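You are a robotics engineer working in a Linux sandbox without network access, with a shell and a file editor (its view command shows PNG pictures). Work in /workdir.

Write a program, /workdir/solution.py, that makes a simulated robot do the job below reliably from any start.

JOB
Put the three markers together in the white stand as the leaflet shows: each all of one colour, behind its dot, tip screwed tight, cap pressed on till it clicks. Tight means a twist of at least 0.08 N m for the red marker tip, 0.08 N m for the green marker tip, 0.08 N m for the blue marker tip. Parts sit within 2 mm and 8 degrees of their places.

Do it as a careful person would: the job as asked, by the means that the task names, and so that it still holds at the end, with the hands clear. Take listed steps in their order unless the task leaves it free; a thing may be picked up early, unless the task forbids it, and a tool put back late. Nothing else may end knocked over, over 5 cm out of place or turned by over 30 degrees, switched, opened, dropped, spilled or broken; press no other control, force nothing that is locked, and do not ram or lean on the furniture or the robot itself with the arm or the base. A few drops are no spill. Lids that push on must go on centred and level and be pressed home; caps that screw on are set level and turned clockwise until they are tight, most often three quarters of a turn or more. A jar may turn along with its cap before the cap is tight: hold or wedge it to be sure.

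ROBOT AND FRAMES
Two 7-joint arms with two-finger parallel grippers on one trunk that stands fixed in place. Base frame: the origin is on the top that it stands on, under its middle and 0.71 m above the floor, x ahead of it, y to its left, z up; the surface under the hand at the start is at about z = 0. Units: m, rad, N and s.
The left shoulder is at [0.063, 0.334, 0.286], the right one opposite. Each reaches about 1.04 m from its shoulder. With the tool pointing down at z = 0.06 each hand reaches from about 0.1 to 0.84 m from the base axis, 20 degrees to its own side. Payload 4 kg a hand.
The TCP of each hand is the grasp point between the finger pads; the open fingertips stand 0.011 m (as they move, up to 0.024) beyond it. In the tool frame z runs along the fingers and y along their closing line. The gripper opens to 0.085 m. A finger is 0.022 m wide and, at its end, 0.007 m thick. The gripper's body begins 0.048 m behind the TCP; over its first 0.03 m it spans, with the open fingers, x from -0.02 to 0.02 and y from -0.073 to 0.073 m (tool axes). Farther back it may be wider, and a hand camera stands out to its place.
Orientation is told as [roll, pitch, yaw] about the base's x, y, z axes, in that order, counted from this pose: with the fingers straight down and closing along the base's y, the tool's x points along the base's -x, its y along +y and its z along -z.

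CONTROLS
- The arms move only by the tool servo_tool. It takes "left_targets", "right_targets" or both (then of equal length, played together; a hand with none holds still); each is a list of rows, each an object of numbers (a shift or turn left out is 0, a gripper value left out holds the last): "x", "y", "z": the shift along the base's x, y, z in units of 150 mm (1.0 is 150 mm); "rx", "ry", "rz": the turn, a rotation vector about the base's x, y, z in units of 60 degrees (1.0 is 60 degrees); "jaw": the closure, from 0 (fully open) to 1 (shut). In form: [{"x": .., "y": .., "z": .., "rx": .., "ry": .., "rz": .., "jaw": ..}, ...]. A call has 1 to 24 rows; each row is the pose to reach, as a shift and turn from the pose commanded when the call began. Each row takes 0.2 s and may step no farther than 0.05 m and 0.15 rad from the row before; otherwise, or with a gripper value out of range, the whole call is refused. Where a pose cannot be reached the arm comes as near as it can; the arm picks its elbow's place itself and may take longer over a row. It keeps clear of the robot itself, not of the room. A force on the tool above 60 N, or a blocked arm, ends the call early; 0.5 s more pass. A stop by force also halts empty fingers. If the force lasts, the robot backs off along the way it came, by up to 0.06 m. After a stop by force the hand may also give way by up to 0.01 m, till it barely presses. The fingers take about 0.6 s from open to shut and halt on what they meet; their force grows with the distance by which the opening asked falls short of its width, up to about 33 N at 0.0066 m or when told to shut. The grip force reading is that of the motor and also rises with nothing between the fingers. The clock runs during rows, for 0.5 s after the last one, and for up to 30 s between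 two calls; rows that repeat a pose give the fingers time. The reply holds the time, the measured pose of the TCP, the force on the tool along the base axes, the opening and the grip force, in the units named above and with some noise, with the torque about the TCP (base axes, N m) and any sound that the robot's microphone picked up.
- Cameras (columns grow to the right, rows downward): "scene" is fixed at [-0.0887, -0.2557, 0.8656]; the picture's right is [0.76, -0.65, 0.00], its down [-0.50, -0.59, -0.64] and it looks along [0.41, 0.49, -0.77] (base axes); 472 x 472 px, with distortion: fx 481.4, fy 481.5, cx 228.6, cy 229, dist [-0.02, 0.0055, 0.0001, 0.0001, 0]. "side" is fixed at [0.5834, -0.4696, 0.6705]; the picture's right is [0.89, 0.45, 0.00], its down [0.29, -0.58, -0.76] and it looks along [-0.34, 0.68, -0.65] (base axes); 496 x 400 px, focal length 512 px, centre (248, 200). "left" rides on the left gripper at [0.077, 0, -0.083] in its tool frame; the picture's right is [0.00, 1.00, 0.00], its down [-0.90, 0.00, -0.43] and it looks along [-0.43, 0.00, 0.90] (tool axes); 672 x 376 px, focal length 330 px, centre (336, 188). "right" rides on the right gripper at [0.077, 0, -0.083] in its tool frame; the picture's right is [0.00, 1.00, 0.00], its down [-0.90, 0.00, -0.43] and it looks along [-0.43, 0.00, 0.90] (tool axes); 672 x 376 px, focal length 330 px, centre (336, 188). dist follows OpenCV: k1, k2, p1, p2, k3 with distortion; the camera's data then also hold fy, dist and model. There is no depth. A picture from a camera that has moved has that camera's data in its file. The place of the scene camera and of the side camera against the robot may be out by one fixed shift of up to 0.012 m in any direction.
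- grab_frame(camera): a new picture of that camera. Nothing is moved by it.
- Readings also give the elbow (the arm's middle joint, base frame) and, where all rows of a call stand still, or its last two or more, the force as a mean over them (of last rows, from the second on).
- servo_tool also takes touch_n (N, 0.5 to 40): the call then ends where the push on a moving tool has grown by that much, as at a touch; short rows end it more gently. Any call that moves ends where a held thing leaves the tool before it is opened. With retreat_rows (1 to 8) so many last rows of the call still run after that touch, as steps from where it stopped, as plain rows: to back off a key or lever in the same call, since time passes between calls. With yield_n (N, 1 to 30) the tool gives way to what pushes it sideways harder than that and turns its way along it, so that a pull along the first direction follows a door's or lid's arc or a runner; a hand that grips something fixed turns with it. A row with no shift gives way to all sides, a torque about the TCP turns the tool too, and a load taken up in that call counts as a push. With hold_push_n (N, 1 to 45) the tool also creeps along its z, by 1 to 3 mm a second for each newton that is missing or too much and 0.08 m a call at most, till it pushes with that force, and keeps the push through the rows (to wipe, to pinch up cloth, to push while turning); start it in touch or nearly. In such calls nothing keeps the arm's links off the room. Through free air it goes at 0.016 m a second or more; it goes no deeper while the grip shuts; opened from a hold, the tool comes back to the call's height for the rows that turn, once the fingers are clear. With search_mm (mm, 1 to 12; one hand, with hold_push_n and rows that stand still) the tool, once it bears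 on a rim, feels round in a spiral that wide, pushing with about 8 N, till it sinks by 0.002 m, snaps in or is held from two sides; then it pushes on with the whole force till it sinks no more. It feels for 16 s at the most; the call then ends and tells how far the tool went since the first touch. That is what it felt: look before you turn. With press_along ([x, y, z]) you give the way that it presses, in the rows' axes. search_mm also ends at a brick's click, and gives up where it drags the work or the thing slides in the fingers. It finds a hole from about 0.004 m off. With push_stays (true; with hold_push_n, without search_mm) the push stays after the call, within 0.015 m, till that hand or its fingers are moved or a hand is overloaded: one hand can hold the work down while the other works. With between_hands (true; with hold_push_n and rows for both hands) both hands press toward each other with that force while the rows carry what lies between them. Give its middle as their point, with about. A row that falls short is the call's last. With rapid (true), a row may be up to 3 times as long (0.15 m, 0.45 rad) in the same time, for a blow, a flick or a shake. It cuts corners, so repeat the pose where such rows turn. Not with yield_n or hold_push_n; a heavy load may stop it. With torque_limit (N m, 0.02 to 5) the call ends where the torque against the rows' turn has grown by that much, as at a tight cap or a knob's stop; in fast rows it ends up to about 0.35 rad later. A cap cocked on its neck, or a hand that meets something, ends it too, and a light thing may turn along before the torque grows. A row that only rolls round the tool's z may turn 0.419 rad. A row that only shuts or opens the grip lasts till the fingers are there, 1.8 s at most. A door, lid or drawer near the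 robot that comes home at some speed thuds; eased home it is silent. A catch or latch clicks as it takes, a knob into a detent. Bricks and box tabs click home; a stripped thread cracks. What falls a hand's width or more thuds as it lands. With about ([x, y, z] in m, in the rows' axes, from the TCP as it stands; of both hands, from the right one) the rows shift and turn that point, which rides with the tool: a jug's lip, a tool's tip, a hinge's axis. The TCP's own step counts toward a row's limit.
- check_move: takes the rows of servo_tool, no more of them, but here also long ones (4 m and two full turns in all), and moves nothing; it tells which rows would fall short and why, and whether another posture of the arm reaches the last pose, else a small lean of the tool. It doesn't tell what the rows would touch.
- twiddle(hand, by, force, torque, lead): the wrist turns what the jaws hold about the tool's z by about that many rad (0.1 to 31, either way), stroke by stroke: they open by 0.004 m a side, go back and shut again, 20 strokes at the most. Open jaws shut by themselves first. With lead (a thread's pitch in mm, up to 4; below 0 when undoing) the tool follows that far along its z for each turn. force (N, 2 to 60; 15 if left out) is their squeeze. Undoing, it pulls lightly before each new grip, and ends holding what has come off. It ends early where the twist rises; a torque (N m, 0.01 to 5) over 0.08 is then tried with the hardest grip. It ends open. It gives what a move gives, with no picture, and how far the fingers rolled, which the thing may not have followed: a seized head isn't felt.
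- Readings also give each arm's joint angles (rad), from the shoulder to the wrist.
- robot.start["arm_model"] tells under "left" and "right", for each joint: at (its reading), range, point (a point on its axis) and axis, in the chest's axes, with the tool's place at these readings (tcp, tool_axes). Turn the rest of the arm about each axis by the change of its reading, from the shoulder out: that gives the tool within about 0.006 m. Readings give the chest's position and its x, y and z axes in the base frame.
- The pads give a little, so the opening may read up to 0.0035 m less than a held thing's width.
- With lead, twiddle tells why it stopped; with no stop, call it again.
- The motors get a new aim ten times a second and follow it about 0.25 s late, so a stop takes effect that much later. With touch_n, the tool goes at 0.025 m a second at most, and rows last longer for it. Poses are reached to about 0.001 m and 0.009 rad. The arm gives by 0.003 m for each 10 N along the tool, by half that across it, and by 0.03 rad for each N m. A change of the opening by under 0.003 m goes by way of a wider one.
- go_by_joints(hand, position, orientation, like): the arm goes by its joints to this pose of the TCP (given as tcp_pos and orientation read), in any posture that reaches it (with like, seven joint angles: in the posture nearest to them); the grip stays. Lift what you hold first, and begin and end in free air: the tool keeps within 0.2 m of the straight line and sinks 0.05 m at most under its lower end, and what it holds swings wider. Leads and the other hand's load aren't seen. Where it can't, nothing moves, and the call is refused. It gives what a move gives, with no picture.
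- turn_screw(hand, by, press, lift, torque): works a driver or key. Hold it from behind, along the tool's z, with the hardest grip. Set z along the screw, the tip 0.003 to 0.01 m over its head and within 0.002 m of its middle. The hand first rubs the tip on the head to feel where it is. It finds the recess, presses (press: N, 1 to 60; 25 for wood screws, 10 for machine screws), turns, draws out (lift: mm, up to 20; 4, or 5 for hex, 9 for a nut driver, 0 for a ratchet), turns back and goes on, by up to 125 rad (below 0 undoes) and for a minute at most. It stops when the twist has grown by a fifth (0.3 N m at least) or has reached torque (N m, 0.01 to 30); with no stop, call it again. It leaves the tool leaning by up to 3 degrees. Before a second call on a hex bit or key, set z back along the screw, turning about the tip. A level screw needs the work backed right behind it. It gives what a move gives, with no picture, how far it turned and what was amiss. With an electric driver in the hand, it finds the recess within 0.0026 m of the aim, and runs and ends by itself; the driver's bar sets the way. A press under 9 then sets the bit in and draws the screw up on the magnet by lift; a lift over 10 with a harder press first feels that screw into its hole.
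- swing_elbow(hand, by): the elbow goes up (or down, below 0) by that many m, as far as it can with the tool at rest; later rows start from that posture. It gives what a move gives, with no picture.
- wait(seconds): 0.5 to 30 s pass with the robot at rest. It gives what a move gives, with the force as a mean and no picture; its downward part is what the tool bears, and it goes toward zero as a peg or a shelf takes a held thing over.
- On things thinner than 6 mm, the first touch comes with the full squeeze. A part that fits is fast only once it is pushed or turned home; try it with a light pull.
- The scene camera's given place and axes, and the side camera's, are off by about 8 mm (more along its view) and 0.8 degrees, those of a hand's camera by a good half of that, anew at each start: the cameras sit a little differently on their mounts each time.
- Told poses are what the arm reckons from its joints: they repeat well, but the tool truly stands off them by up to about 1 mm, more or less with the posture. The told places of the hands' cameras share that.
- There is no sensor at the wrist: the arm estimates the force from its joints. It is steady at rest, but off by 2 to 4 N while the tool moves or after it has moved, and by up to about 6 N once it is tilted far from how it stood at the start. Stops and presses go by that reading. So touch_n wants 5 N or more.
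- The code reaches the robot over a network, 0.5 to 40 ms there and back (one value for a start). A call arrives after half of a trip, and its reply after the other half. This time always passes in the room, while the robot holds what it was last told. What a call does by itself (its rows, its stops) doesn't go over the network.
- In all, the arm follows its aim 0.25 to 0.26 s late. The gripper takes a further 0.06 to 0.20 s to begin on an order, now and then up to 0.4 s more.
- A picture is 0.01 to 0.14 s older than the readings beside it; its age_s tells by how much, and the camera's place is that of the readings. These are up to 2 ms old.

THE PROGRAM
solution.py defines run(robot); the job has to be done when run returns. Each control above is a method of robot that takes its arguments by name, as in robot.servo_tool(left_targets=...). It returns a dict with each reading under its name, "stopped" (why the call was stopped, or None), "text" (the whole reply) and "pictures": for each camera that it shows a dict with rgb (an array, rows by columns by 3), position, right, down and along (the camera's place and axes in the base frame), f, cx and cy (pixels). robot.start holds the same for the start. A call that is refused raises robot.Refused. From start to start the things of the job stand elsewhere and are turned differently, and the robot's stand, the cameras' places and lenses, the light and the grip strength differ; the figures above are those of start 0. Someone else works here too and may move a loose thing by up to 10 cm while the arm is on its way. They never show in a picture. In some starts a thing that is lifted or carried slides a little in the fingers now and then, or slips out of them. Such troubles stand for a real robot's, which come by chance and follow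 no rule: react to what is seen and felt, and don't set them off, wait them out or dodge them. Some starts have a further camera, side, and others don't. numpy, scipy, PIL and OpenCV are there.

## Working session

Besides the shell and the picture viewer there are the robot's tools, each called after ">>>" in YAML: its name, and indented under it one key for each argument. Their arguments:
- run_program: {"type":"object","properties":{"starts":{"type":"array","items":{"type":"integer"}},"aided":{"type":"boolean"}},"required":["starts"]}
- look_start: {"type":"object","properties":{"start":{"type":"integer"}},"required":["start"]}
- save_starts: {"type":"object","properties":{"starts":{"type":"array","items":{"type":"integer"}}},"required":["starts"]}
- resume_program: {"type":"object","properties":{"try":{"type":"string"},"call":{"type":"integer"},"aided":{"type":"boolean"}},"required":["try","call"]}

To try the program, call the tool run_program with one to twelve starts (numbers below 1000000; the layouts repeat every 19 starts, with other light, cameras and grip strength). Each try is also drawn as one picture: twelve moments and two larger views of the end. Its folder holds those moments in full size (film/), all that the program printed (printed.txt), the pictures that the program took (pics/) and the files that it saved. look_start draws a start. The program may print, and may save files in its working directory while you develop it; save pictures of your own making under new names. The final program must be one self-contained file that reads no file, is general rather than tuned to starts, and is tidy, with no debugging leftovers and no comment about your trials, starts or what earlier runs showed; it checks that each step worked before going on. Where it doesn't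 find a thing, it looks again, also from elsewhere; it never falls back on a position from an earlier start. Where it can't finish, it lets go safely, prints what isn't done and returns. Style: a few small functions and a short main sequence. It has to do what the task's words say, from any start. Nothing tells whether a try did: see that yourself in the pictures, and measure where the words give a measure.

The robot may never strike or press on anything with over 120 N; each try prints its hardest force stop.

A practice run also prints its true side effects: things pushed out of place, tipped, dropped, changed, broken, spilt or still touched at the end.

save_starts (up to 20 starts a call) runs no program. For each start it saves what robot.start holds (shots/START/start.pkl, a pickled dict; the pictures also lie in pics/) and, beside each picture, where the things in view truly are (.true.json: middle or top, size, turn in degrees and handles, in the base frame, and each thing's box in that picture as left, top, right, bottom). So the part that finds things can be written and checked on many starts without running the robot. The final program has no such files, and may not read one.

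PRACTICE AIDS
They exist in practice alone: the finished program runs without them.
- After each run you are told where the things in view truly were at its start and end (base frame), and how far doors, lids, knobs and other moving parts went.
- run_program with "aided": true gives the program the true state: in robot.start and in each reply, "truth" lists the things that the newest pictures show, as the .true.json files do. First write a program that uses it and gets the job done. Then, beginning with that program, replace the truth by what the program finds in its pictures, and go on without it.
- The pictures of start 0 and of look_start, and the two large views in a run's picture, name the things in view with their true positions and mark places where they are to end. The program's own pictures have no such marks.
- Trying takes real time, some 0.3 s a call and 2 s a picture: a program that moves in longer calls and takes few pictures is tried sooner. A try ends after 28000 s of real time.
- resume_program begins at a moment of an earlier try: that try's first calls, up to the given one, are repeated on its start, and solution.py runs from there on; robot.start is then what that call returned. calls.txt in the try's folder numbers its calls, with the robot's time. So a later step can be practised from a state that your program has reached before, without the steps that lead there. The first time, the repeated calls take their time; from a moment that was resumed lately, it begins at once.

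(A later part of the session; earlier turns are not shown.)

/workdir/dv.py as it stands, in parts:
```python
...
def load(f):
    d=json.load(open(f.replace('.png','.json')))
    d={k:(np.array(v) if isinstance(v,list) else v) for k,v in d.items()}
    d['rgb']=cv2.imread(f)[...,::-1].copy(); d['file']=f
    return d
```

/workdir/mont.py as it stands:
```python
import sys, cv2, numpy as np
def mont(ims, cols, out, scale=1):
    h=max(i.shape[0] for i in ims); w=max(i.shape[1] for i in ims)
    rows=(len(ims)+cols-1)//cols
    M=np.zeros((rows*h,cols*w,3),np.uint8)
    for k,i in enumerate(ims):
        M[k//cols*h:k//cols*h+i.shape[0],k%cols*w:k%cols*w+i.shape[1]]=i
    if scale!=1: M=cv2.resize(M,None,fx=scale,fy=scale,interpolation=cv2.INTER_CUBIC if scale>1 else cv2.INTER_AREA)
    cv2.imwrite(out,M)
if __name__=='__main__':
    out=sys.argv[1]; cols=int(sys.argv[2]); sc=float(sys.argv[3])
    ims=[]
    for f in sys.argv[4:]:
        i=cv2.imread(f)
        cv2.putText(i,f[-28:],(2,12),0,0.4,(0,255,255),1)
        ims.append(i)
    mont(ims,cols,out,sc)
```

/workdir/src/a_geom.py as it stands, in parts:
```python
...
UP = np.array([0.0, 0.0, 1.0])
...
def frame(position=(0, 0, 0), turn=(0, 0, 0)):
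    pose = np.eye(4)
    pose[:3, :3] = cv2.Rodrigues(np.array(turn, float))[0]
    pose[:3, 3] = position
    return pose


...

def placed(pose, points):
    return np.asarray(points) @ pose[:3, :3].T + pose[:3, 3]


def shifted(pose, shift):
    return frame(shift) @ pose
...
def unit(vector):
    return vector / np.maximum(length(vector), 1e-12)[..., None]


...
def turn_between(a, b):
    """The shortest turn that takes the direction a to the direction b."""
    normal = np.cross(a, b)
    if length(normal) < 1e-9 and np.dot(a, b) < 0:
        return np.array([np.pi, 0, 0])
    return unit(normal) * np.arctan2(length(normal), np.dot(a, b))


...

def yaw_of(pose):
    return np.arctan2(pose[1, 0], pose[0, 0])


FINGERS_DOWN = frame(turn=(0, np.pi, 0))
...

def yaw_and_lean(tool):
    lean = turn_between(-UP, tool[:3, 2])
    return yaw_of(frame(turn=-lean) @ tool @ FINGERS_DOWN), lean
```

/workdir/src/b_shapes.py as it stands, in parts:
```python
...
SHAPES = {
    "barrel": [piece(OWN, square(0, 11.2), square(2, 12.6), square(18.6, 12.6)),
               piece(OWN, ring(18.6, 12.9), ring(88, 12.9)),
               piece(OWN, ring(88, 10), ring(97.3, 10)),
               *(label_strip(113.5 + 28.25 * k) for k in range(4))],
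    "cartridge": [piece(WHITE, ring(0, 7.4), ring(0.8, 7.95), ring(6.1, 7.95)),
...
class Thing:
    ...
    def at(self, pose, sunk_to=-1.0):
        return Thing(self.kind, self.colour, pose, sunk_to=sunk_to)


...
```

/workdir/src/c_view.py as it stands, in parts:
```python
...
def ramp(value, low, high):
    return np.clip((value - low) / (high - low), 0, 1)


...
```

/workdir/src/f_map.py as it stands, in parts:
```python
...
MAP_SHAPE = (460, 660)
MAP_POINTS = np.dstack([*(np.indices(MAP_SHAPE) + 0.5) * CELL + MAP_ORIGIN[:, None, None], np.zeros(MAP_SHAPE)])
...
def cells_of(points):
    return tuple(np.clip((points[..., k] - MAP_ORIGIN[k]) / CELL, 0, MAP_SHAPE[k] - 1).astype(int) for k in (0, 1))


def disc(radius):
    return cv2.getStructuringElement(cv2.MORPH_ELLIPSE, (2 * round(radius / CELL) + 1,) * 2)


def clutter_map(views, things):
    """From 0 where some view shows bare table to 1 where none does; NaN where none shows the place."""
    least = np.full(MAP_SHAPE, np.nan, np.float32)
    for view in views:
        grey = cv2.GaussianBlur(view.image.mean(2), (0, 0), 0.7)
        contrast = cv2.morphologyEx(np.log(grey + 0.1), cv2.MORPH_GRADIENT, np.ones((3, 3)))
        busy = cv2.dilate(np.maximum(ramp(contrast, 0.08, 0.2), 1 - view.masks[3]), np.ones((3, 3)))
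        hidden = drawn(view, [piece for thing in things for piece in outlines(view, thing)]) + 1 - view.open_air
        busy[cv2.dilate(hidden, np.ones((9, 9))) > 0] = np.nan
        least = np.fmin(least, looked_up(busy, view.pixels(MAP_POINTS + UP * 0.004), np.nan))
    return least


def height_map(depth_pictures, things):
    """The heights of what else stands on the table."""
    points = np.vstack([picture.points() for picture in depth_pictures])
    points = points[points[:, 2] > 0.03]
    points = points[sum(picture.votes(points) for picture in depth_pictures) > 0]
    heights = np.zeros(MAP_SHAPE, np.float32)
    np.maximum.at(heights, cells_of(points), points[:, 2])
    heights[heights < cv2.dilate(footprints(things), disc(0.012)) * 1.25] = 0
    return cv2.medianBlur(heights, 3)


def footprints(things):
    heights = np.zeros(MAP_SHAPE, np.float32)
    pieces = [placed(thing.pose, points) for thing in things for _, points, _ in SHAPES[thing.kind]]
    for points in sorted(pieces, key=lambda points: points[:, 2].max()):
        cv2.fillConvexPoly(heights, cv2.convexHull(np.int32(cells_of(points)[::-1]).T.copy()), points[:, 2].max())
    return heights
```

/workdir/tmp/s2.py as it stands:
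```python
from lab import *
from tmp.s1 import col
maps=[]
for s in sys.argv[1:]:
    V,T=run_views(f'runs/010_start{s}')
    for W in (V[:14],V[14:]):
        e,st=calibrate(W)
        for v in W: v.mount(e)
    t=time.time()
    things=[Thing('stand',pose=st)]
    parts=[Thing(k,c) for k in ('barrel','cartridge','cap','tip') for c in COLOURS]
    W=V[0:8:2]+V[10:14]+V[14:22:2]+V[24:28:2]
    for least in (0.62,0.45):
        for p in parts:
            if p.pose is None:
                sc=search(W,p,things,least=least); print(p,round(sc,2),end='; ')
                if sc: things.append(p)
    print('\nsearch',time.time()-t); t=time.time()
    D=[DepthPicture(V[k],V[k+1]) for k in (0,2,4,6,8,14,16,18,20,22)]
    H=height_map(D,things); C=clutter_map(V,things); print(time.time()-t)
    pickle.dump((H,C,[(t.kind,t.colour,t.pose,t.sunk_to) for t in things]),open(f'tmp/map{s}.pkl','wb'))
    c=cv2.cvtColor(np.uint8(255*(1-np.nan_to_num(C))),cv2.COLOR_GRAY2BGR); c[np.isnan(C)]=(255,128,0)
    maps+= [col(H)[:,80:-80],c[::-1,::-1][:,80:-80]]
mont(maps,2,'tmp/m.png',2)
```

View /workdir/tmp/m.png

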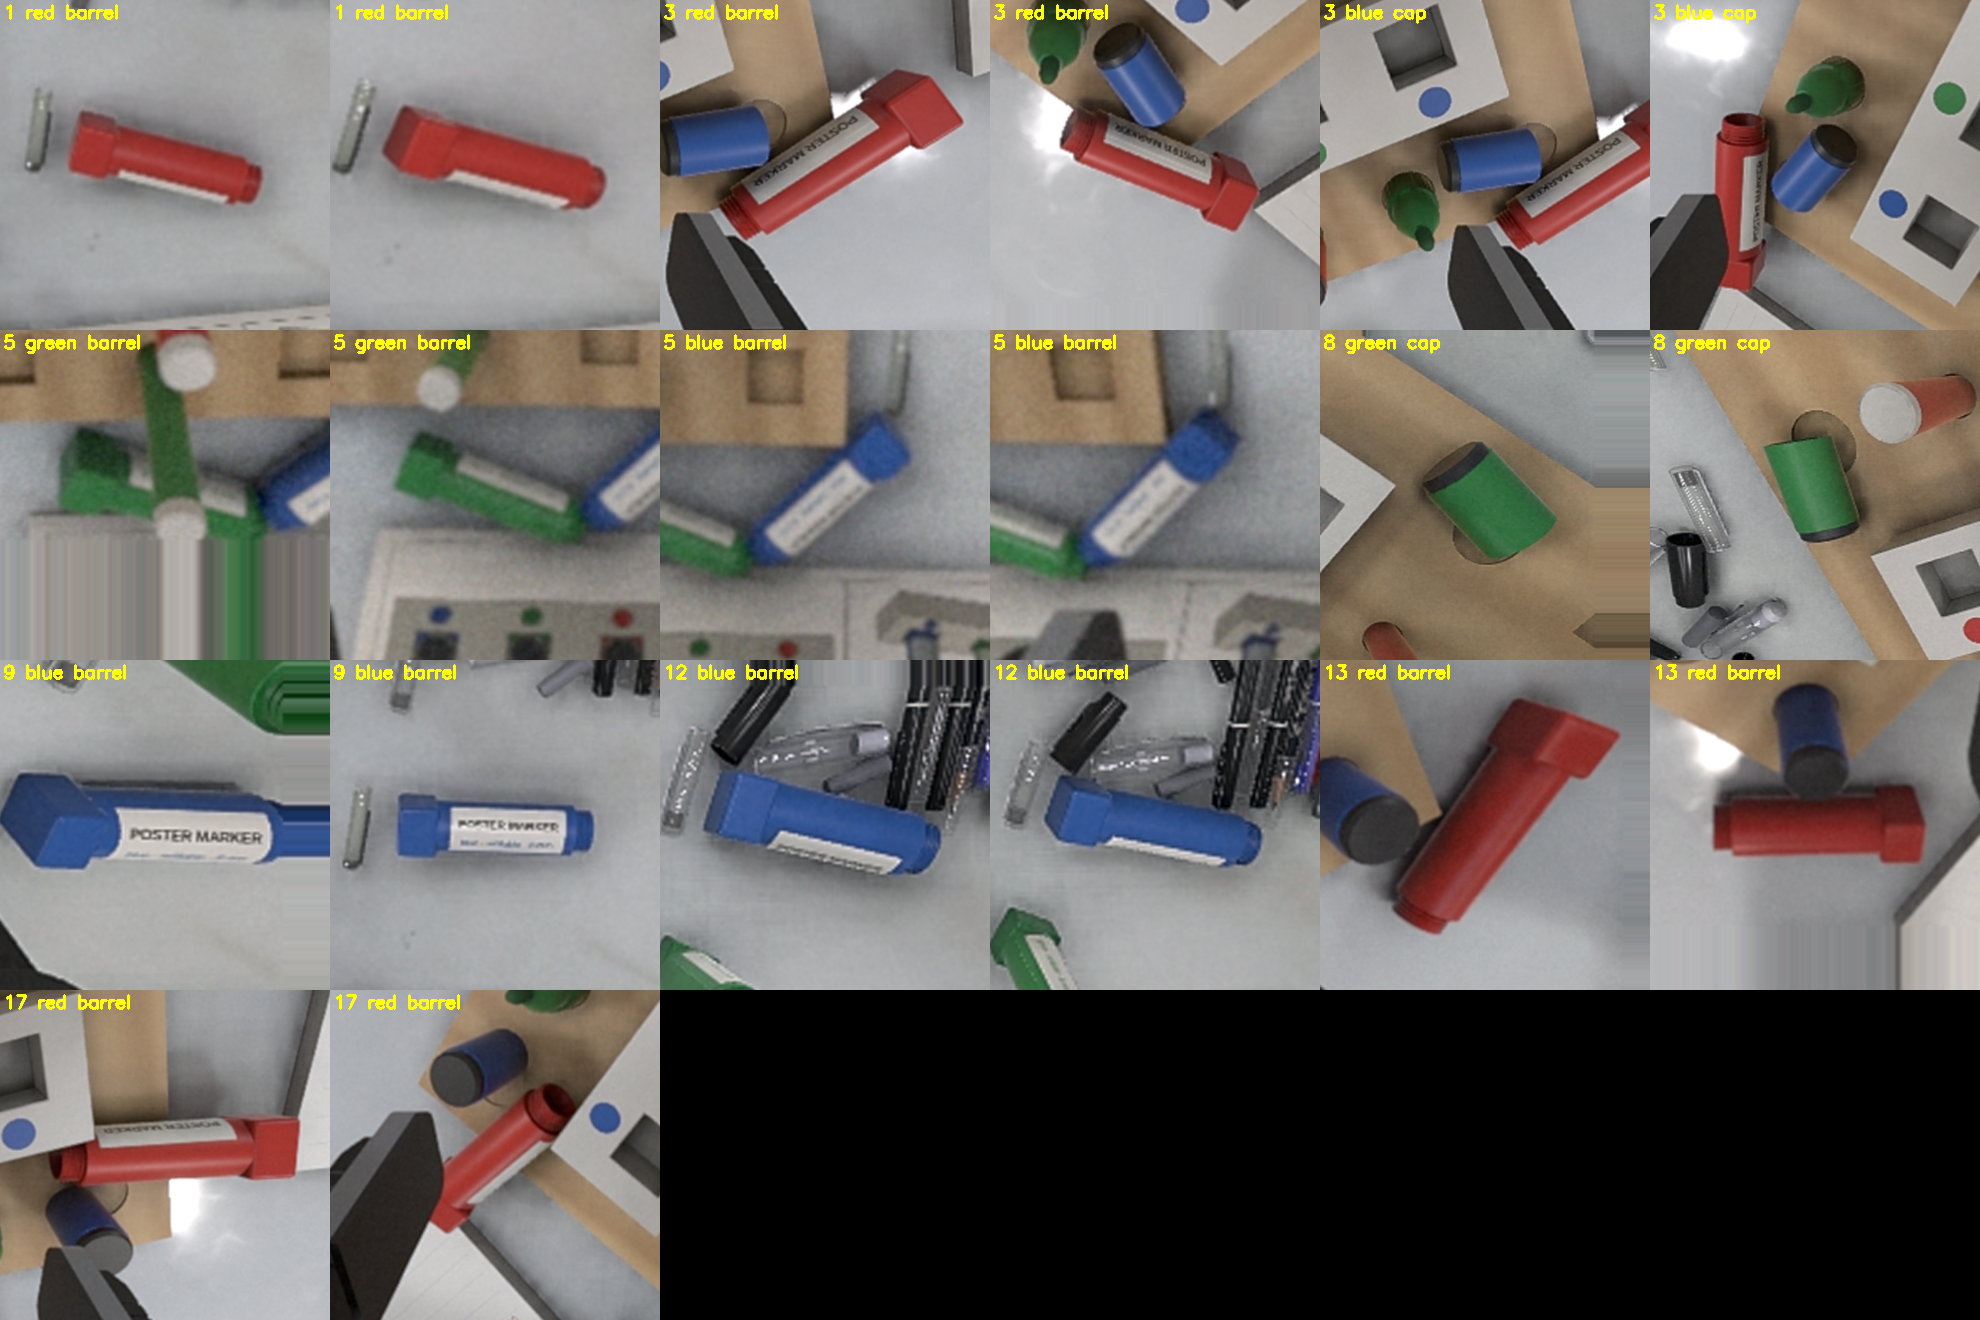

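```bash
cd /workdir; grep -h -i -E "twiddle|twist|rolled|heard|snap" runs/00[2-6]_start0/printed.txt | cut -c1-420 | head -30; grep -h twiddle runs/00[2-6]_start0/calls.txt | cut -c1-200 | head; python3 - <<'E'
import pickle,numpy as np
d=pickle.load(open('shots/0/start.pkl','rb'))
print(d.keys())
for s in ('left','right'):
    m=d['arm_model'][s]; print(s,np.round(m['range'],2).tolist()); print(np.round(m['point'],3).tolist())
E
```

```text
twiddle 58.4 right pos [0.3049, 0.0016, 0.1422] err [-0.1 -0.4 -0.9] ori [-0.003, -0.004, -2.999] F [0.0, 1.3, 0.1] T [-0.16, 0.05, 0.1] w 0.0385 0.0 stop None [-0.14, 1.45, -0.11]
      >> fingers rolled: 3.002
twiddle 77.0 right pos [0.3045, 0.0016, 0.1411] err [-0.5 -0.4 -2. ] ori [-0.005, -0.005, 2.375] F [-0.4, 1.8, -0.3] T [-0.17, -0.16, 0.13] w 0.0385 0.0 stop None [0.03, 1.64, -0.61]
      >> fingers rolled: 3.002
twiddle 132.5 right pos [0.3047, 0.0016, 0.138] err [-0.3 -0.4 -5.1] ori [-0.005, -0.011, 3.077] F [-0.8, 0.1, -0.4] T [0.04, -0.05, 0.19] w 0.0387 0.0 stop the twist at the wrist rose to the torque asked for [-0.7, 0.1, -0.03]
      >> fingers rolled: 9.477
      >> stopped: the twist at the wrist rose to the torque asked for
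      >> heard: snap
twiddle 146.7 right pos [0.3053, 0.0021, 0.1376] err [ 0.3  0.1 -0.4] ori [0.0, 0.002, 2.986] F [0.9, 1.4, -0.2] T [-0.24, -0.02, 0.09] w 0.0387 0.0 stop the twist at the wrist rose to the torque asked for [1.05, 1.5, -0.64]
      >> fingers rolled: 0.035
      >> stopped: the twist at the wrist rose to the torque asked for
twiddle 158.1 right pos [0.305, 0.002, 0.1376] err [ 0.   0.  -0.4] ori [0.0, 0.0, 2.836] F [0.4, 0.8, -1.3] T [-0.13, 0.02, 0.17] w 0.0393 0.1 stop the twist at the wrist rose to the torque asked for [0.36, 0.77, -1.37]
      >> fingers rolled: 0.035
      >> stopped: the twist at the wrist rose to the torque asked for
twiddle 170.0 right pos [0.3049, 0.0023, 0.1375] err [-0.1  0.3 -0.5] ori [-0.002, -0.002, 2.609] F [-0.9, 1.4, 1.2] T [-0.13, -0.38, 0.19] w 0.0395 0.0 stop the twist at the wrist rose to the torque asked for [-0.67, 1.33, 1.32]
      >> fingers rolled: 0.14
      >> stopped: the twist at the wrist rose to the torque asked for
twiddle 181.5 right pos [0.3047, 0.0022, 0.1374] err [-0.3  0.2 -0.6] ori [-0.002, -0.003, 2.458] F [-0.7, 2.3, -0.5] T [-0.22, -0.13, 0.09] w 0.0387 0.1 stop the twist at the wrist rose to the torque asked for [-0.65, 2.25, -0.7]
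      >> fingers rolled: 0.035
      >> stopped: the twist at the wrist rose to the torque asked for
twiddle 194.2 right pos [0.3049, 0.0018, 0.1372] err [-0.1 -0.2 -0.8] ori [-0.002, -0.004, 2.077] F [0.1, 0.8, 0.6] T [-0.16, -0.13, 0.08] w 0.0395 0.0 stop the twist at the wrist rose to the torque asked for [0.19, 0.74, 0.63]
      >> fingers rolled: 0.14
      >> stopped: the twist at the wrist rose to the torque asked for
twiddle 206.1 right pos [0.3052, 0.0014, 0.1372] err [ 0.2 -0.6 -0.8] ori [-0.002, 0.0, 1.88] F [-1.1, 1.6, 0.0] T [-0.27, -0.33, 0.11] w 0.038 0.1 stop the twist at the wrist rose to the torque asked for [-1.01, 1.79, -0.46]
      >> fingers rolled: 0.14
      >> stopped: the twist at the wrist rose to the torque asked for
twiddle 213.1 right pos [0.3047, 0.0013, 0.1372] err [-0.3 -0.7 -0.8] ori [0.002, -0.004, 0.886] F [0.1, 0.6, -0.4] T [-0.02, -0.13, 0.12] w 0.0395 0.1 stop None [0.07, 0.84, -0.19]
      >> fingers rolled: 0.995
58 58.4 s twiddle
60 77.0 s twiddle
62 132.5 s twiddle
58 58.4 s twiddle
60 77.0 s twiddle
62 132.5 s twiddle
58 58.4 s twiddle
60 77.0 s twiddle
62 132.5 s twiddle
67 146.7 s twiddle
dict_keys(['stopped', 'text', 'time_s', 'left_tcp_pos', 'left_orientation', 'left_wrist_force', 'left_ft_torque', 'left_grip_width', 'left_gripper_force', 'left_joint angles', 'left_elbow', 'right_tcp_pos', 'right_orientation', 'right_wrist_force', 'right_ft_torque', 'right_grip_width', 'right_gripper_force', 'right_joint angles', 'right_elbow', 'chest position', 'chest axes', 'pictures', 'arm_model'])
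left [[-3.05, 3.05], [-2.2, 2.2], [-3.05, 3.05], [0.03, 2.53], [-3.05, 3.05], [-2.04, 2.04], [-3.05, 3.05]]
[[0.06, 0.33, -0.128], [0.063, 0.334, 0.0], [0.15, 0.278, 0.183], [0.237, 0.212, 0.363], [0.407, 0.327, 0.329], [0.492, 0.388, 0.312], [0.492, 0.388, 0.145]]
right [[-3.05, 3.05], [-2.2, 2.2], [-3.05, 3.05], [0.03, 2.53], [-3.05, 3.05], [-2.04, 2.04], [-3.05, 3.05]]
[[0.06, -0.33, -0.128], [0.062, -0.335, 0.0], [0.104, -0.321, 0.206], [0.138, -0.296, 0.412], [0.288, -0.154, 0.391], [0.367, -0.084, 0.381], [0.367, -0.083, 0.213]]
```

```bash
cd /workdir; sed -n 1,80p runs/004_start0/printed.txt | cut -c1-260 | tail -45; ls runs/004_start0 runs/006_start0; cat runs/006_start0/printed.txt | cut -c1-220 | grep -v "^ *>>" | tail -42 | head -20; cat devlib.py | head -60
```

```text
 29.2 right pos [0.3766, 0.027, 0.2408] err [-0.4 -1.   0.8] ori [0.0, -0.005, -0.003] F [0.5, 1.0, -0.2] T [-0.11, 0.06, 0.09] w 0.016 32.8 stop None 
 30.2 right pos [0.3055, 0.0007, 0.2401] err [ 0.5 -1.3  0.1] ori [0.0, -0.005, -0.003] F [0.1, 1.1, -0.4] T [0.04, 0.0, 0.18] w 0.016 33.0 stop None 
 30.9 right pos [0.3056, 0.0015, 0.2214] err [ 0.6 -0.5 -0.6] ori [0.0, -0.005, -0.003] F [0.3, 1.6, 1.0] T [-0.22, 0.06, 0.12] w 0.016 33.3 stop None 
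 31.6 right pos [0.3045, 0.002, 0.2227] err [-0.5  0.   0.7] ori [0.0, -0.005, -0.002] F [0.7, 0.8, 0.2] T [-0.06, 0.15, 0.2] w 0.016 32.9 stop None 
   TRUE blue ink cartridge [0.305, 0.003, 0.172] -90.0 1 [0.128, 0.217]
 35.2 right pos [0.3045, 0.0012, 0.1479] err [-0.5 -0.8  0.9] ori [0.005, 0.002, -0.002] F [-1.5, 1.6, 0.9] T [-0.12, -0.16, 0.21] w 0.016 32.7 stop None 
   TRUE blue marker barrel [0.305, 0.002, 0.073] -180.0 0 [0.024, 0.121]
   TRUE blue ink cartridge [0.304, 0.002, 0.097] -90.0 1 [0.053, 0.141]
 36.4 right pos [0.3045, 0.0011, 0.1477] err [-0.5 -0.9  0.7] ori [0.005, 0.002, -0.002] F [-1.6, 2.1, 0.6] T [-0.3, -0.22, 0.21] w 0.0345 0.0 stop None [-1.55, 1.96, 0.64]
   TRUE blue ink cartridge [0.304, 0.002, 0.088] -90.0 0 [0.044, 0.132]
 37.3 right pos [0.3046, 0.0013, 0.1814] err [-0.4 -0.7  1.4] ori [0.003, 0.004, -0.002] F [0.1, 1.1, -0.5] T [-0.11, -0.03, 0.13] w 0.0345 0.1 stop None 
 39.4 right pos [0.2366, 0.1523, 0.1805] err [ 0.6 -0.7  0.5] ori [0.002, 0.004, -0.002] F [-0.6, 0.8, 0.2] T [-0.03, -0.14, 0.01] w 0.0465 0.1 stop None 
 40.8 right pos [0.2362, 0.1519, 0.043] err [ 0.2 -1.1  1. ] ori [0.002, 0.004, -0.002] F [-0.3, 1.5, -0.3] T [-0.18, -0.16, 0.05] w 0.0465 0.1 stop None 
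 41.6 right pos [0.2359, 0.1533, 0.0421] err [-0.1  0.3  0.1] ori [-0.004, -0.004, -0.002] F [-0.7, 1.4, 0.6] T [-0.12, -0.19, -0.01] w 0.0465 0.0 stop None 
 42.8 right pos [0.2359, 0.1533, 0.0422] err [-0.1  0.3  0.2] ori [-0.004, -0.004, -0.002] F [-0.3, 1.2, 0.2] T [-0.05, -0.17, 0.11] w 0.0253 32.5 stop None [-0.29, 1.01, 0.39]
   TRUE blue marker tip [0.236, 0.153, 0.04] 46.0 0 [0.016, 0.065]
 44.9 right pos [0.2355, 0.1539, 0.1802] err [-0.5  0.9  0.2] ori [-0.004, -0.004, -0.002] F [0.1, -0.3, 1.6] T [-0.02, -0.08, 0.16] w 0.0253 32.9 stop None 
 46.3 right pos [0.3044, 0.0022, 0.1795] err [-0.6  0.2 -0.5] ori [-0.002, -0.004, -0.002] F [-1.1, 1.1, 0.9] T [-0.22, -0.22, 0.06] w 0.0253 32.9 stop None 
 47.0 right pos [0.3049, 0.003, 0.1594] err [-0.1  1.  -0.6] ori [-0.004, -0.004, -0.002] F [-1.2, 1.2, 0.9] T [-0.18, -0.29, 0.18] w 0.0253 32.9 stop None 
 47.8 right pos [0.3051, 0.0016, 0.1605] err [ 0.1 -0.4  0.5] ori [0.004, 0.003, -0.001] F [0.1, 1.4, 1.2] T [-0.21, 0.05, 0.17] w 0.0253 32.7 stop None 
   TRUE blue marker tip [0.305, 0.002, 0.159] 46.0 1 [0.134, 0.183]
 49.5 right pos [0.305, 0.002, 0.1431] err [ 0.   0.  18.1] ori [0.002, 0.002, -0.001] F [-0.8, 1.1, 1.6] T [-0.2, -0.27, 0.03] w 0.0253 32.6 stop stopped in row 6 (right hand): the force on the tool changed by as much as was asked; the commanded pose now lies
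      >> stopped in row 6 (right hand): the force on the tool changed by as much as was asked; the commanded pose now lies on the row's line, as far along as the tool got
   TRUE blue marker barrel [0.305, 0.002, 0.073] -180.0 0 [0.024, 0.121]
   TRUE blue marker tip [0.305, 0.002, 0.141] 46.0 0 [0.117, 0.166]
twiddle 58.4 right pos [0.3049, 0.0016, 0.1422] err [-0.1 -0.4 -0.9] ori [-0.003, -0.004, -2.999] F [0.0, 1.3, 0.1] T [-0.16, 0.05, 0.1] w 0.0385 0.0 stop None [-0.14, 1.45, -0.11]
      >> fingers rolled: 3.002
      >> strokes: 2
   TRUE marker stand [0.299, 0.06, 0.029] -90.0 0 [0.016, 0.042]
   TRUE blue marker barrel [0.305, 0.002, 0.073] 178.0 0 [0.024, 0.121]
   TRUE blue marker tip [0.305, 0.002, 0.14] -126.0 0 [0.116, 0.165]
twiddle 77.0 right pos [0.3045, 0.0016, 0.1411] err [-0.5 -0.4 -2. ] ori [-0.005, -0.005, 2.375] F [-0.4, 1.8, -0.3] T [-0.17, -0.16, 0.13] w 0.0385 0.0 stop None [0.03, 1.64, -0.61]
      >> fingers rolled: 3.002
      >> strokes: 3
   TRUE marker stand [0.299, 0.06, 0.029] -90.0 0 [0.016, 0.042]
   TRUE blue marker barrel [0.305, 0.002, 0.073] 178.0 0 [0.024, 0.121]
   TRUE blue marker tip [0.305, 0.002, 0.139] 63.0 0 [0.115, 0.164]
twiddle 132.5 right pos [0.3047, 0.0016, 0.138] err [-0.3 -0.4 -5.1] ori [-0.005, -0.011, 3.077] F [-0.8, 0.1, -0.4] T [0.04, -0.05, 0.19] w 0.0387 0.0 stop the twist at the wrist rose to the torque asked for [-0.7, 0.1, -0.03]
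      >> fingers rolled: 9.477
      >> strokes: 6
      >> stopped: the twist at the wrist rose to the torque asked for
   TRUE marker stand [0.299, 0.06, 0.029] -90.0 0 [0.016, 0.042]
   TRUE blue marker barrel [0.305, 0.002, 0.073] 179.0 0 [0.024, 0.121]
   TRUE blue marker tip [0.305, 0.002, 0.136] -135.0 0 [0.112, 0.161]
 133.4 right pos [0.3045, 0.0017, 0.2088] err [-0.2  0.1  0.8] ori [-0.009, -0.009, 3.077] F [-0.4, 1.2, -1.8] T [-0.05, -0.05, 0.18] w 0.0387 0.1 stop None 
runs/004_start0:
calls.txt
film
film.png
pics
printed.txt
solution.py

runs/006_start0:
calls.txt
film
film.png
pics
printed.txt
solution.py
right_wrist_force: [-0.2, 1.7, -0.3]
right_ft_torque: [-0.17, -0.2, -0.01]
right_grip_width: 0.0395
right_gripper_force: 0.1
right_joint angles: [1.539, 0.379, 0.843, 1.742, -0.311, 1.152, -2.862]
right_elbow: [0.0719, -0.1699, 0.6751]
right joints allow a turn about the tool's z of: [1.047, -6.283]
chest position: [0.0001, -0.0002, 0.2858]
chest axes: [[1.0, 0.0, 0.0], [0.0, 1.0, 0.0], [0.0, 0.0, 1.0]]
{'stopped': None, 'text': 'right hand would fall short: row 4 (row 4: joint 4 at its end (1 is at the shoulder); short by 0.241 m and 2.234 rad; no clear posture reaches the last pose from here)', 'right hand would fall 
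{'stopped': None, 'text': 'every row is in reach', 'every row is in reach': '', 'truth': [{'name': 'marker stand', 'centre': [0.299, 0.06, 0.029], 'size': [0.176, 0.06, 0.026], 'yaw': -90.0, 'tilt': 0, 'foot_top_z': [0.0
{'stopped': None, 'text': "right hand would fall short: row 1 (row 1: the arm would meet the robot's body; short by 0.012 m and 0.0 rad; no clear posture reaches the last pose from here)", 'right hand would fall short': 
 217.3 right pos [0.333, -0.1246, 0.2755] err [-17.   75.4 -24.5] ori [0.007, -0.002, -0.632] F [-0.9, 1.7, -0.3] T [-0.02, -0.19, 0.06] w 0.0395 0.1 stop None 
 220.2 left pos [0.3497, 0.3004, 0.3508] err [-0.3  0.4  0.8] ori [0.003, 0.0, -1.573] F [-1.3, 0.1, 0.0] T [0.12, -0.34, -0.19] w 0.0853 0.0 stop None 
 222.6 left pos [0.3501, 0.1, 0.4205] err [0.1 0.  0.5] ori [0.001, -1.125, -1.573] F [-3.5, 2.1, -0.4] T [0.02, -0.44, 0.58] w 0.0853 0.1 stop None 
time_s: 222.6
left_tcp_pos: [0.3501, 0.1, 0.4205]
left_orientation: [0.001, -1.125, -1.573]
left_wrist_force: [-3.5, 2.1, -0.4]
left_ft_torque: [0.02, -0.44, 0.58]
import numpy as np, time, pickle, cv2
from scipy.spatial.transform import Rotation as Rot
R0=np.diag([-1.,1,-1])
def rpy(r,p,y): return Rot.from_euler('xyz',[r,p,y]).as_matrix()@R0
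def D(*a): return [np.radians(x) for x in a]
class Arm:
    def __init__(s,robot,side):
        s.robot=robot; s.side=side; s.take(robot.start); s.p=s.mp.copy(); s.R=s.mR.copy()
    def take(s,r):
        s.r=r; s.mp=np.array(r[s.side+'_tcp_pos']); s.mR=rpy(*r[s.side+'_orientation'])
    def move(s,p=None,R=None,jaw=None,step=0.045,rstep=0.14,hold=0,verbose=False,fresh=False,**kw):
        p=s.p if p is None else np.array(p,float); R=s.R if R is None else R
        if fresh: s.p=s.mp.copy(); s.R=s.mR.copy()
        rv=Rot.from_matrix(R@s.R.T).as_rotvec(); d=p-s.p
        n=max(1,int(np.ceil(max(np.linalg.norm(d)/step,np.linalg.norm(rv)/rstep))))
        done=0
        while done<n:
            m=min(24-hold,n-done); rows=[]
            for k in list(range(1,m+1))+[m]*hold:
                a=k/n
                row=dict(zip(('x','y','z','rx','ry','rz'),map(float,list(d*a/0.15)+list(rv*a/np.radians(60)))))
                if jaw is not None: row['jaw']=jaw
                rows.append(row)
            t=time.time()
            r=s.robot.servo_tool(**{s.side+'_targets':rows},**kw); s.take(r)
            s.p=s.p+d*m/n; s.R=Rot.from_rotvec(rv*m/n).as_matrix()@s.R; done+=m
            s.show()
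            if r['stopped']:
                s.p=s.mp.copy(); s.R=s.mR.copy(); break
        return r
    def show(s,tag=''):
        r=s.r; h=s.side
        print(tag,r['time_s'],h,'pos',r[h+'_tcp_pos'],'err',np.round((s.mp-s.p)*1000,1),'ori',r[h+'_orientation'],'F',r[h+'_wrist_force'],'T',r[h+'_ft_torque'],'w',r[h+'_grip_width'],r[h+'_gripper_force'],'stop',r['stopped'],r.get(h+'_mean force',''))
        for l in r['text'].split('\n'):
            if not l.startswith(('left_','right_','chest','time_s','right joints','left joints')): print('      >>',l)
    def snap(s,cam=None):
        return s.robot.grab_frame(camera=cam or s.side)
    def call(s,name,**kw):
        r=getattr(s.robot,name)(**kw); s.take(r); s.show(name); return r
def tr(r,*names):
    for t in r.get('truth',[]):
        if any(n in t['name'] for n in names): print('   TRUE',t['name'],t['centre'],t['yaw'],t['tilt'],t['foot_top_z'])
def Y(d): return rpy(0,0,np.radians(d))
```

```bash
cd /workdir; grep -n "twiddle" runs/00[4-6]_start0/solution.py | cut -c1-260; grep -n -B3 -A14 "snap" runs/004_start0/printed.txt | cut -c1-240 | head -40; grep -A4 "^twiddle" runs/006_start0/printed.txt | grep -E "twiddle|TRUE" | cut -c1-130 | head -30; tail -25 runs/006_start0/solution.py | cut -c1-200
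```

```text
runs/004_start0/solution.py:80:    A.call('twiddle',hand='right',by=3.0,force=15,lead=3.0); tr(A.snap(),'blue marker tip','blue marker barrel','r stand')
runs/004_start0/solution.py:81:    A.call('twiddle',hand='right',by=3.0,force=15,lead=3.0); tr(A.snap(),'blue marker tip','blue marker barrel','r stand')
runs/004_start0/solution.py:82:    A.call('twiddle',hand='right',by=10.0,force=15,lead=3.0,torque=0.12); tr(A.snap(),'blue marker tip','blue marker barrel','r stand')
runs/006_start0/solution.py:50:        A.call('twiddle',hand='right',by=1.0,force=15,lead=2.0,torque=tq); print(tq,time.time()-t); tr(A.snap(),'blue marker tip','blue marker barrel','r stand')
twiddle 146.7 right pos [0.3053, 0.0021, 0.1376] err [ 0.3  0.1 -0.4] ori [0.0, 0.002, 2.986] F [0.9, 1.4, -0.2] T [-0.24, -0.02, 
twiddle 158.1 right pos [0.305, 0.002, 0.1376] err [ 0.   0.  -0.4] ori [0.0, 0.0, 2.836] F [0.4, 0.8, -1.3] T [-0.13, 0.02, 0.17]
twiddle 170.0 right pos [0.3049, 0.0023, 0.1375] err [-0.1  0.3 -0.5] ori [-0.002, -0.002, 2.609] F [-0.9, 1.4, 1.2] T [-0.13, -0.
twiddle 181.5 right pos [0.3047, 0.0022, 0.1374] err [-0.3  0.2 -0.6] ori [-0.002, -0.003, 2.458] F [-0.7, 2.3, -0.5] T [-0.22, -0
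twiddle 194.2 right pos [0.3049, 0.0018, 0.1372] err [-0.1 -0.2 -0.8] ori [-0.002, -0.004, 2.077] F [0.1, 0.8, 0.6] T [-0.16, -0.1
twiddle 206.1 right pos [0.3052, 0.0014, 0.1372] err [ 0.2 -0.6 -0.8] ori [-0.002, 0.0, 1.88] F [-1.1, 1.6, 0.0] T [-0.27, -0.33, 
twiddle 213.1 right pos [0.3047, 0.0013, 0.1372] err [-0.3 -0.7 -0.8] ori [0.002, -0.004, 0.886] F [0.1, 0.6, -0.4] T [-0.02, -0.1
   TRUE marker stand [0.299, 0.06, 0.029] -90.0 0 [0.016, 0.042]
def Y(d): return rpy(0,0,np.radians(d))
def run(robot):
    A=Arm(robot,'right') if 'right_tcp_pos' in robot.start else None
    sx,sy=0.305,0.002
    A.move([sx,sy,0.138],Y(176)); A.move([sx,sy,0.138],Y(176),fresh=True)
    for tq in (0.08,0.12,0.16,0.2,0.25,0.35,0.6):
        t=time.time()
        A.call('twiddle',hand='right',by=1.0,force=15,lead=2.0,torque=tq); print(tq,time.time()-t); tr(A.snap(),'blue marker tip','blue marker barrel','r stand')
    A.move(A.mp+[0,0,0.1],A.mR,fresh=True)
    print(A.r['text'])
    rows=[dict(x=1.0,rz=1.0),dict(x=1.0,rz=3.0),dict(x=1.0,rz=5.0),dict(x=4.0,rz=1.0)]
    t=time.time(); r=robot.check_move(right_targets=rows); print(r,time.time()-t)
    rows=[dict(x=0.2,rz=0.3)]
    t=time.time(); r=robot.check_move(right_targets=rows); print(r,time.time()-t)
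    rows=[dict(x=-1.7,z=-1)]
    t=time.time(); r=robot.check_move(right_targets=rows); print(r,time.time()-t)
    A.move([0.35,-0.2,0.3],Y(-90))
    L=Arm(robot,'left')
    L.move([0.35,0.3,0.35],Y(-90))
    L.move([0.35,0.1,0.42],rpy(*D(0,-64.5,-90))); print(L.r['text'])
    for jaw in (0,0.4,0.7):
        A.move(jaw=jaw); L.snap()
    A.move([0.35,-0.2,0.3],Y(0),jaw=0)
    for jaw in (0,0.4,0.7):
        A.move(jaw=jaw); L.snap()
```

```bash
cd /workdir; python3 - <<'E'
import re
s=open('src/a_geom.py').read()
s=s.replace('''def placed(pose, points):
    return np.asarray(points) @ pose[:3, :3].T + pose[:3, 3]
''','''def placed(pose, points):
    """The points as they lie in a pose, or in each of a stack of poses."""
    shift = pose[:3, 3] if pose.ndim == 2 else pose[..., None, :3, 3]
    return np.asarray(points) @ np.swapaxes(pose[..., :3, :3], -1, -2) + shift
''')
s=s.replace('''def yaw_and_lean(tool):
    lean = turn_between(-UP, tool[:3, 2])
    return yaw_of(frame(turn=-lean) @ tool @ FINGERS_DOWN), lean
''','''def tool_yaw(tool):
    return np.arctan2(-tool[..., 1, 0] - tool[..., 0, 1], tool[..., 1, 1] - tool[..., 0, 0])


def tool_lean(tool):
    return turn_between(-UP, tool[:3, 2])
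''')
s=s.replace('''def yaw_of(pose):
    return np.arctan2(pose[1, 0], pose[0, 0])
''','''def straightened(pose, pivot=0.0):
    """The pose set upright, about a point that far up its z."""
    point = placed(pose, UP * pivot)
    return frame(point, turn_between(pose[:3, 2], UP)) @ frame(-point) @ pose


def spun(angles):
    return np.array([frame(turn=UP * angle) for angle in angles])
''')
s=s.replace('import numpy as np\nfrom scipy import ndimage\n','import numpy as np\n')
open('src/a_geom.py','w').write(s)

s=open('src/f_map.py').read()
i=s.index('def height_map')
s=s[:i]+'''def footprints(things):
    heights = np.zeros(MAP_SHAPE, np.float32)
    pieces = [placed(thing.pose, points) for thing in things for _, points, _ in SHAPES[thing.kind]]
    for points in sorted(pieces, key=lambda points: points[:, 2].max()):
        cv2.fillConvexPoly(heights, cv2.convexHull(np.int32(cells_of(points)[::-1]).T.copy()), points[:, 2].max())
    return heights


def leaflet_heights(points):
    """The heights of the leaning plane that most of the tall points lie on, down to the table."""
    points = points[(points[:, 2] > 0.1) & (points[:, 0] < 0.74)][::20]
    trios = np.random.default_rng(0).choice(points, (300, 3)) if len(points) else np.zeros((1, 3, 3))
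    normals = unit(np.cross(trios[:, 1] - trios[:, 0], trios[:, 2] - trios[:, 0]))
    near = (np.abs(points @ normals.T - (trios[:, 0] * normals).sum(1)) < 0.004) & (np.abs(normals[:, 2]) > 0.2)
    points = points[near[:, near.sum(0).argmax()]]
    if len(points) < 500:
        return np.zeros(MAP_SHAPE, np.float32)
    middle = points.mean(0)
    normal = np.linalg.svd(points - middle, full_matrices=False)[2][2]
    edge = unit(np.cross(normal, UP))
    first, last = np.percentile(points @ edge, (0.1, 99.9))
    heights = (middle - MAP_POINTS) @ normal / normal[2]
    top = points[:, 2].max() + 0.01
    covered = (np.abs(MAP_POINTS @ edge - (first + last) / 2) < (last - first) / 2 + 0.004) & (heights < 2 * top)
    return np.float32(np.clip(heights, 0, top) * covered)


def height_map(depth_pictures, things):
    """The heights of the tall things on the table, other than the given ones."""
    points = np.vstack([picture.points() for picture in depth_pictures])
    points = points[points[:, 2] > 0.055]
    votes = sum(picture.votes(points) for picture in depth_pictures)
    leaflet, heights = leaflet_heights(points[votes > 0]), np.zeros(MAP_SHAPE, np.float32)
    np.maximum.at(heights, cells_of(points[votes > 1]), points[votes > 1, 2])
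    heights[heights < cv2.dilate(np.maximum(footprints(things), leaflet), disc(0.016)) * 1.25] = 0
    heights = cv2.medianBlur(heights, 3)
    _, labels, stats, _ = cv2.connectedComponentsWithStats(np.uint8(heights > 0))
    heights[stats[labels, 4] < 20] = 0
    slopes = [cv2.dilate(heights, disc(radius)) * share for radius, share in ((0, 1), (0.012, 0.7), (0.024, 0.4))]
    return np.maximum.reduce([leaflet, *slopes])
'''
s=s.replace('''busy = cv2.dilate(np.maximum(ramp(contrast, 0.08, 0.2), 1 - view.masks[3]), np.ones((3, 3)))''','''busy = cv2.dilate(np.maximum(ramp(contrast, 0.08, 0.2), ramp(view.masks[3], 0.9, 0.6)), np.ones((3, 3)))''')
open('src/f_map.py','w').write(s)
E
python3 tmp/s2.py 12 5; cp tmp/m.png tmp/a.png;  python3 tmp/s2.py 15 17 >/dev/null; python3 mont.py tmp/b.png 2 0.5 tmp/a.png tmp/m.png
```

```text
red barrel 0.86; green barrel 0.78; blue barrel 0.79; red cartridge 0.79; green cartridge 0.85; blue cartridge 0.69; red cap 0.82; green cap 0.72; blue cap 0.7; red tip 0.8; green tip 0.68; blue tip 0.68; 
search 14.654151201248169
2.020800828933716
red barrel 0.72; green barrel 0; blue barrel 0.68; red cartridge 0.84; green cartridge 0.79; blue cartridge 0.64; red cap 0.67; green cap 0.74; blue cap 0; red tip 0.79; green tip 0.63; blue tip 0.64; green barrel 0.71; blue cap 0.57; 
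search 30.150594472885132
1.9019255638122559
```

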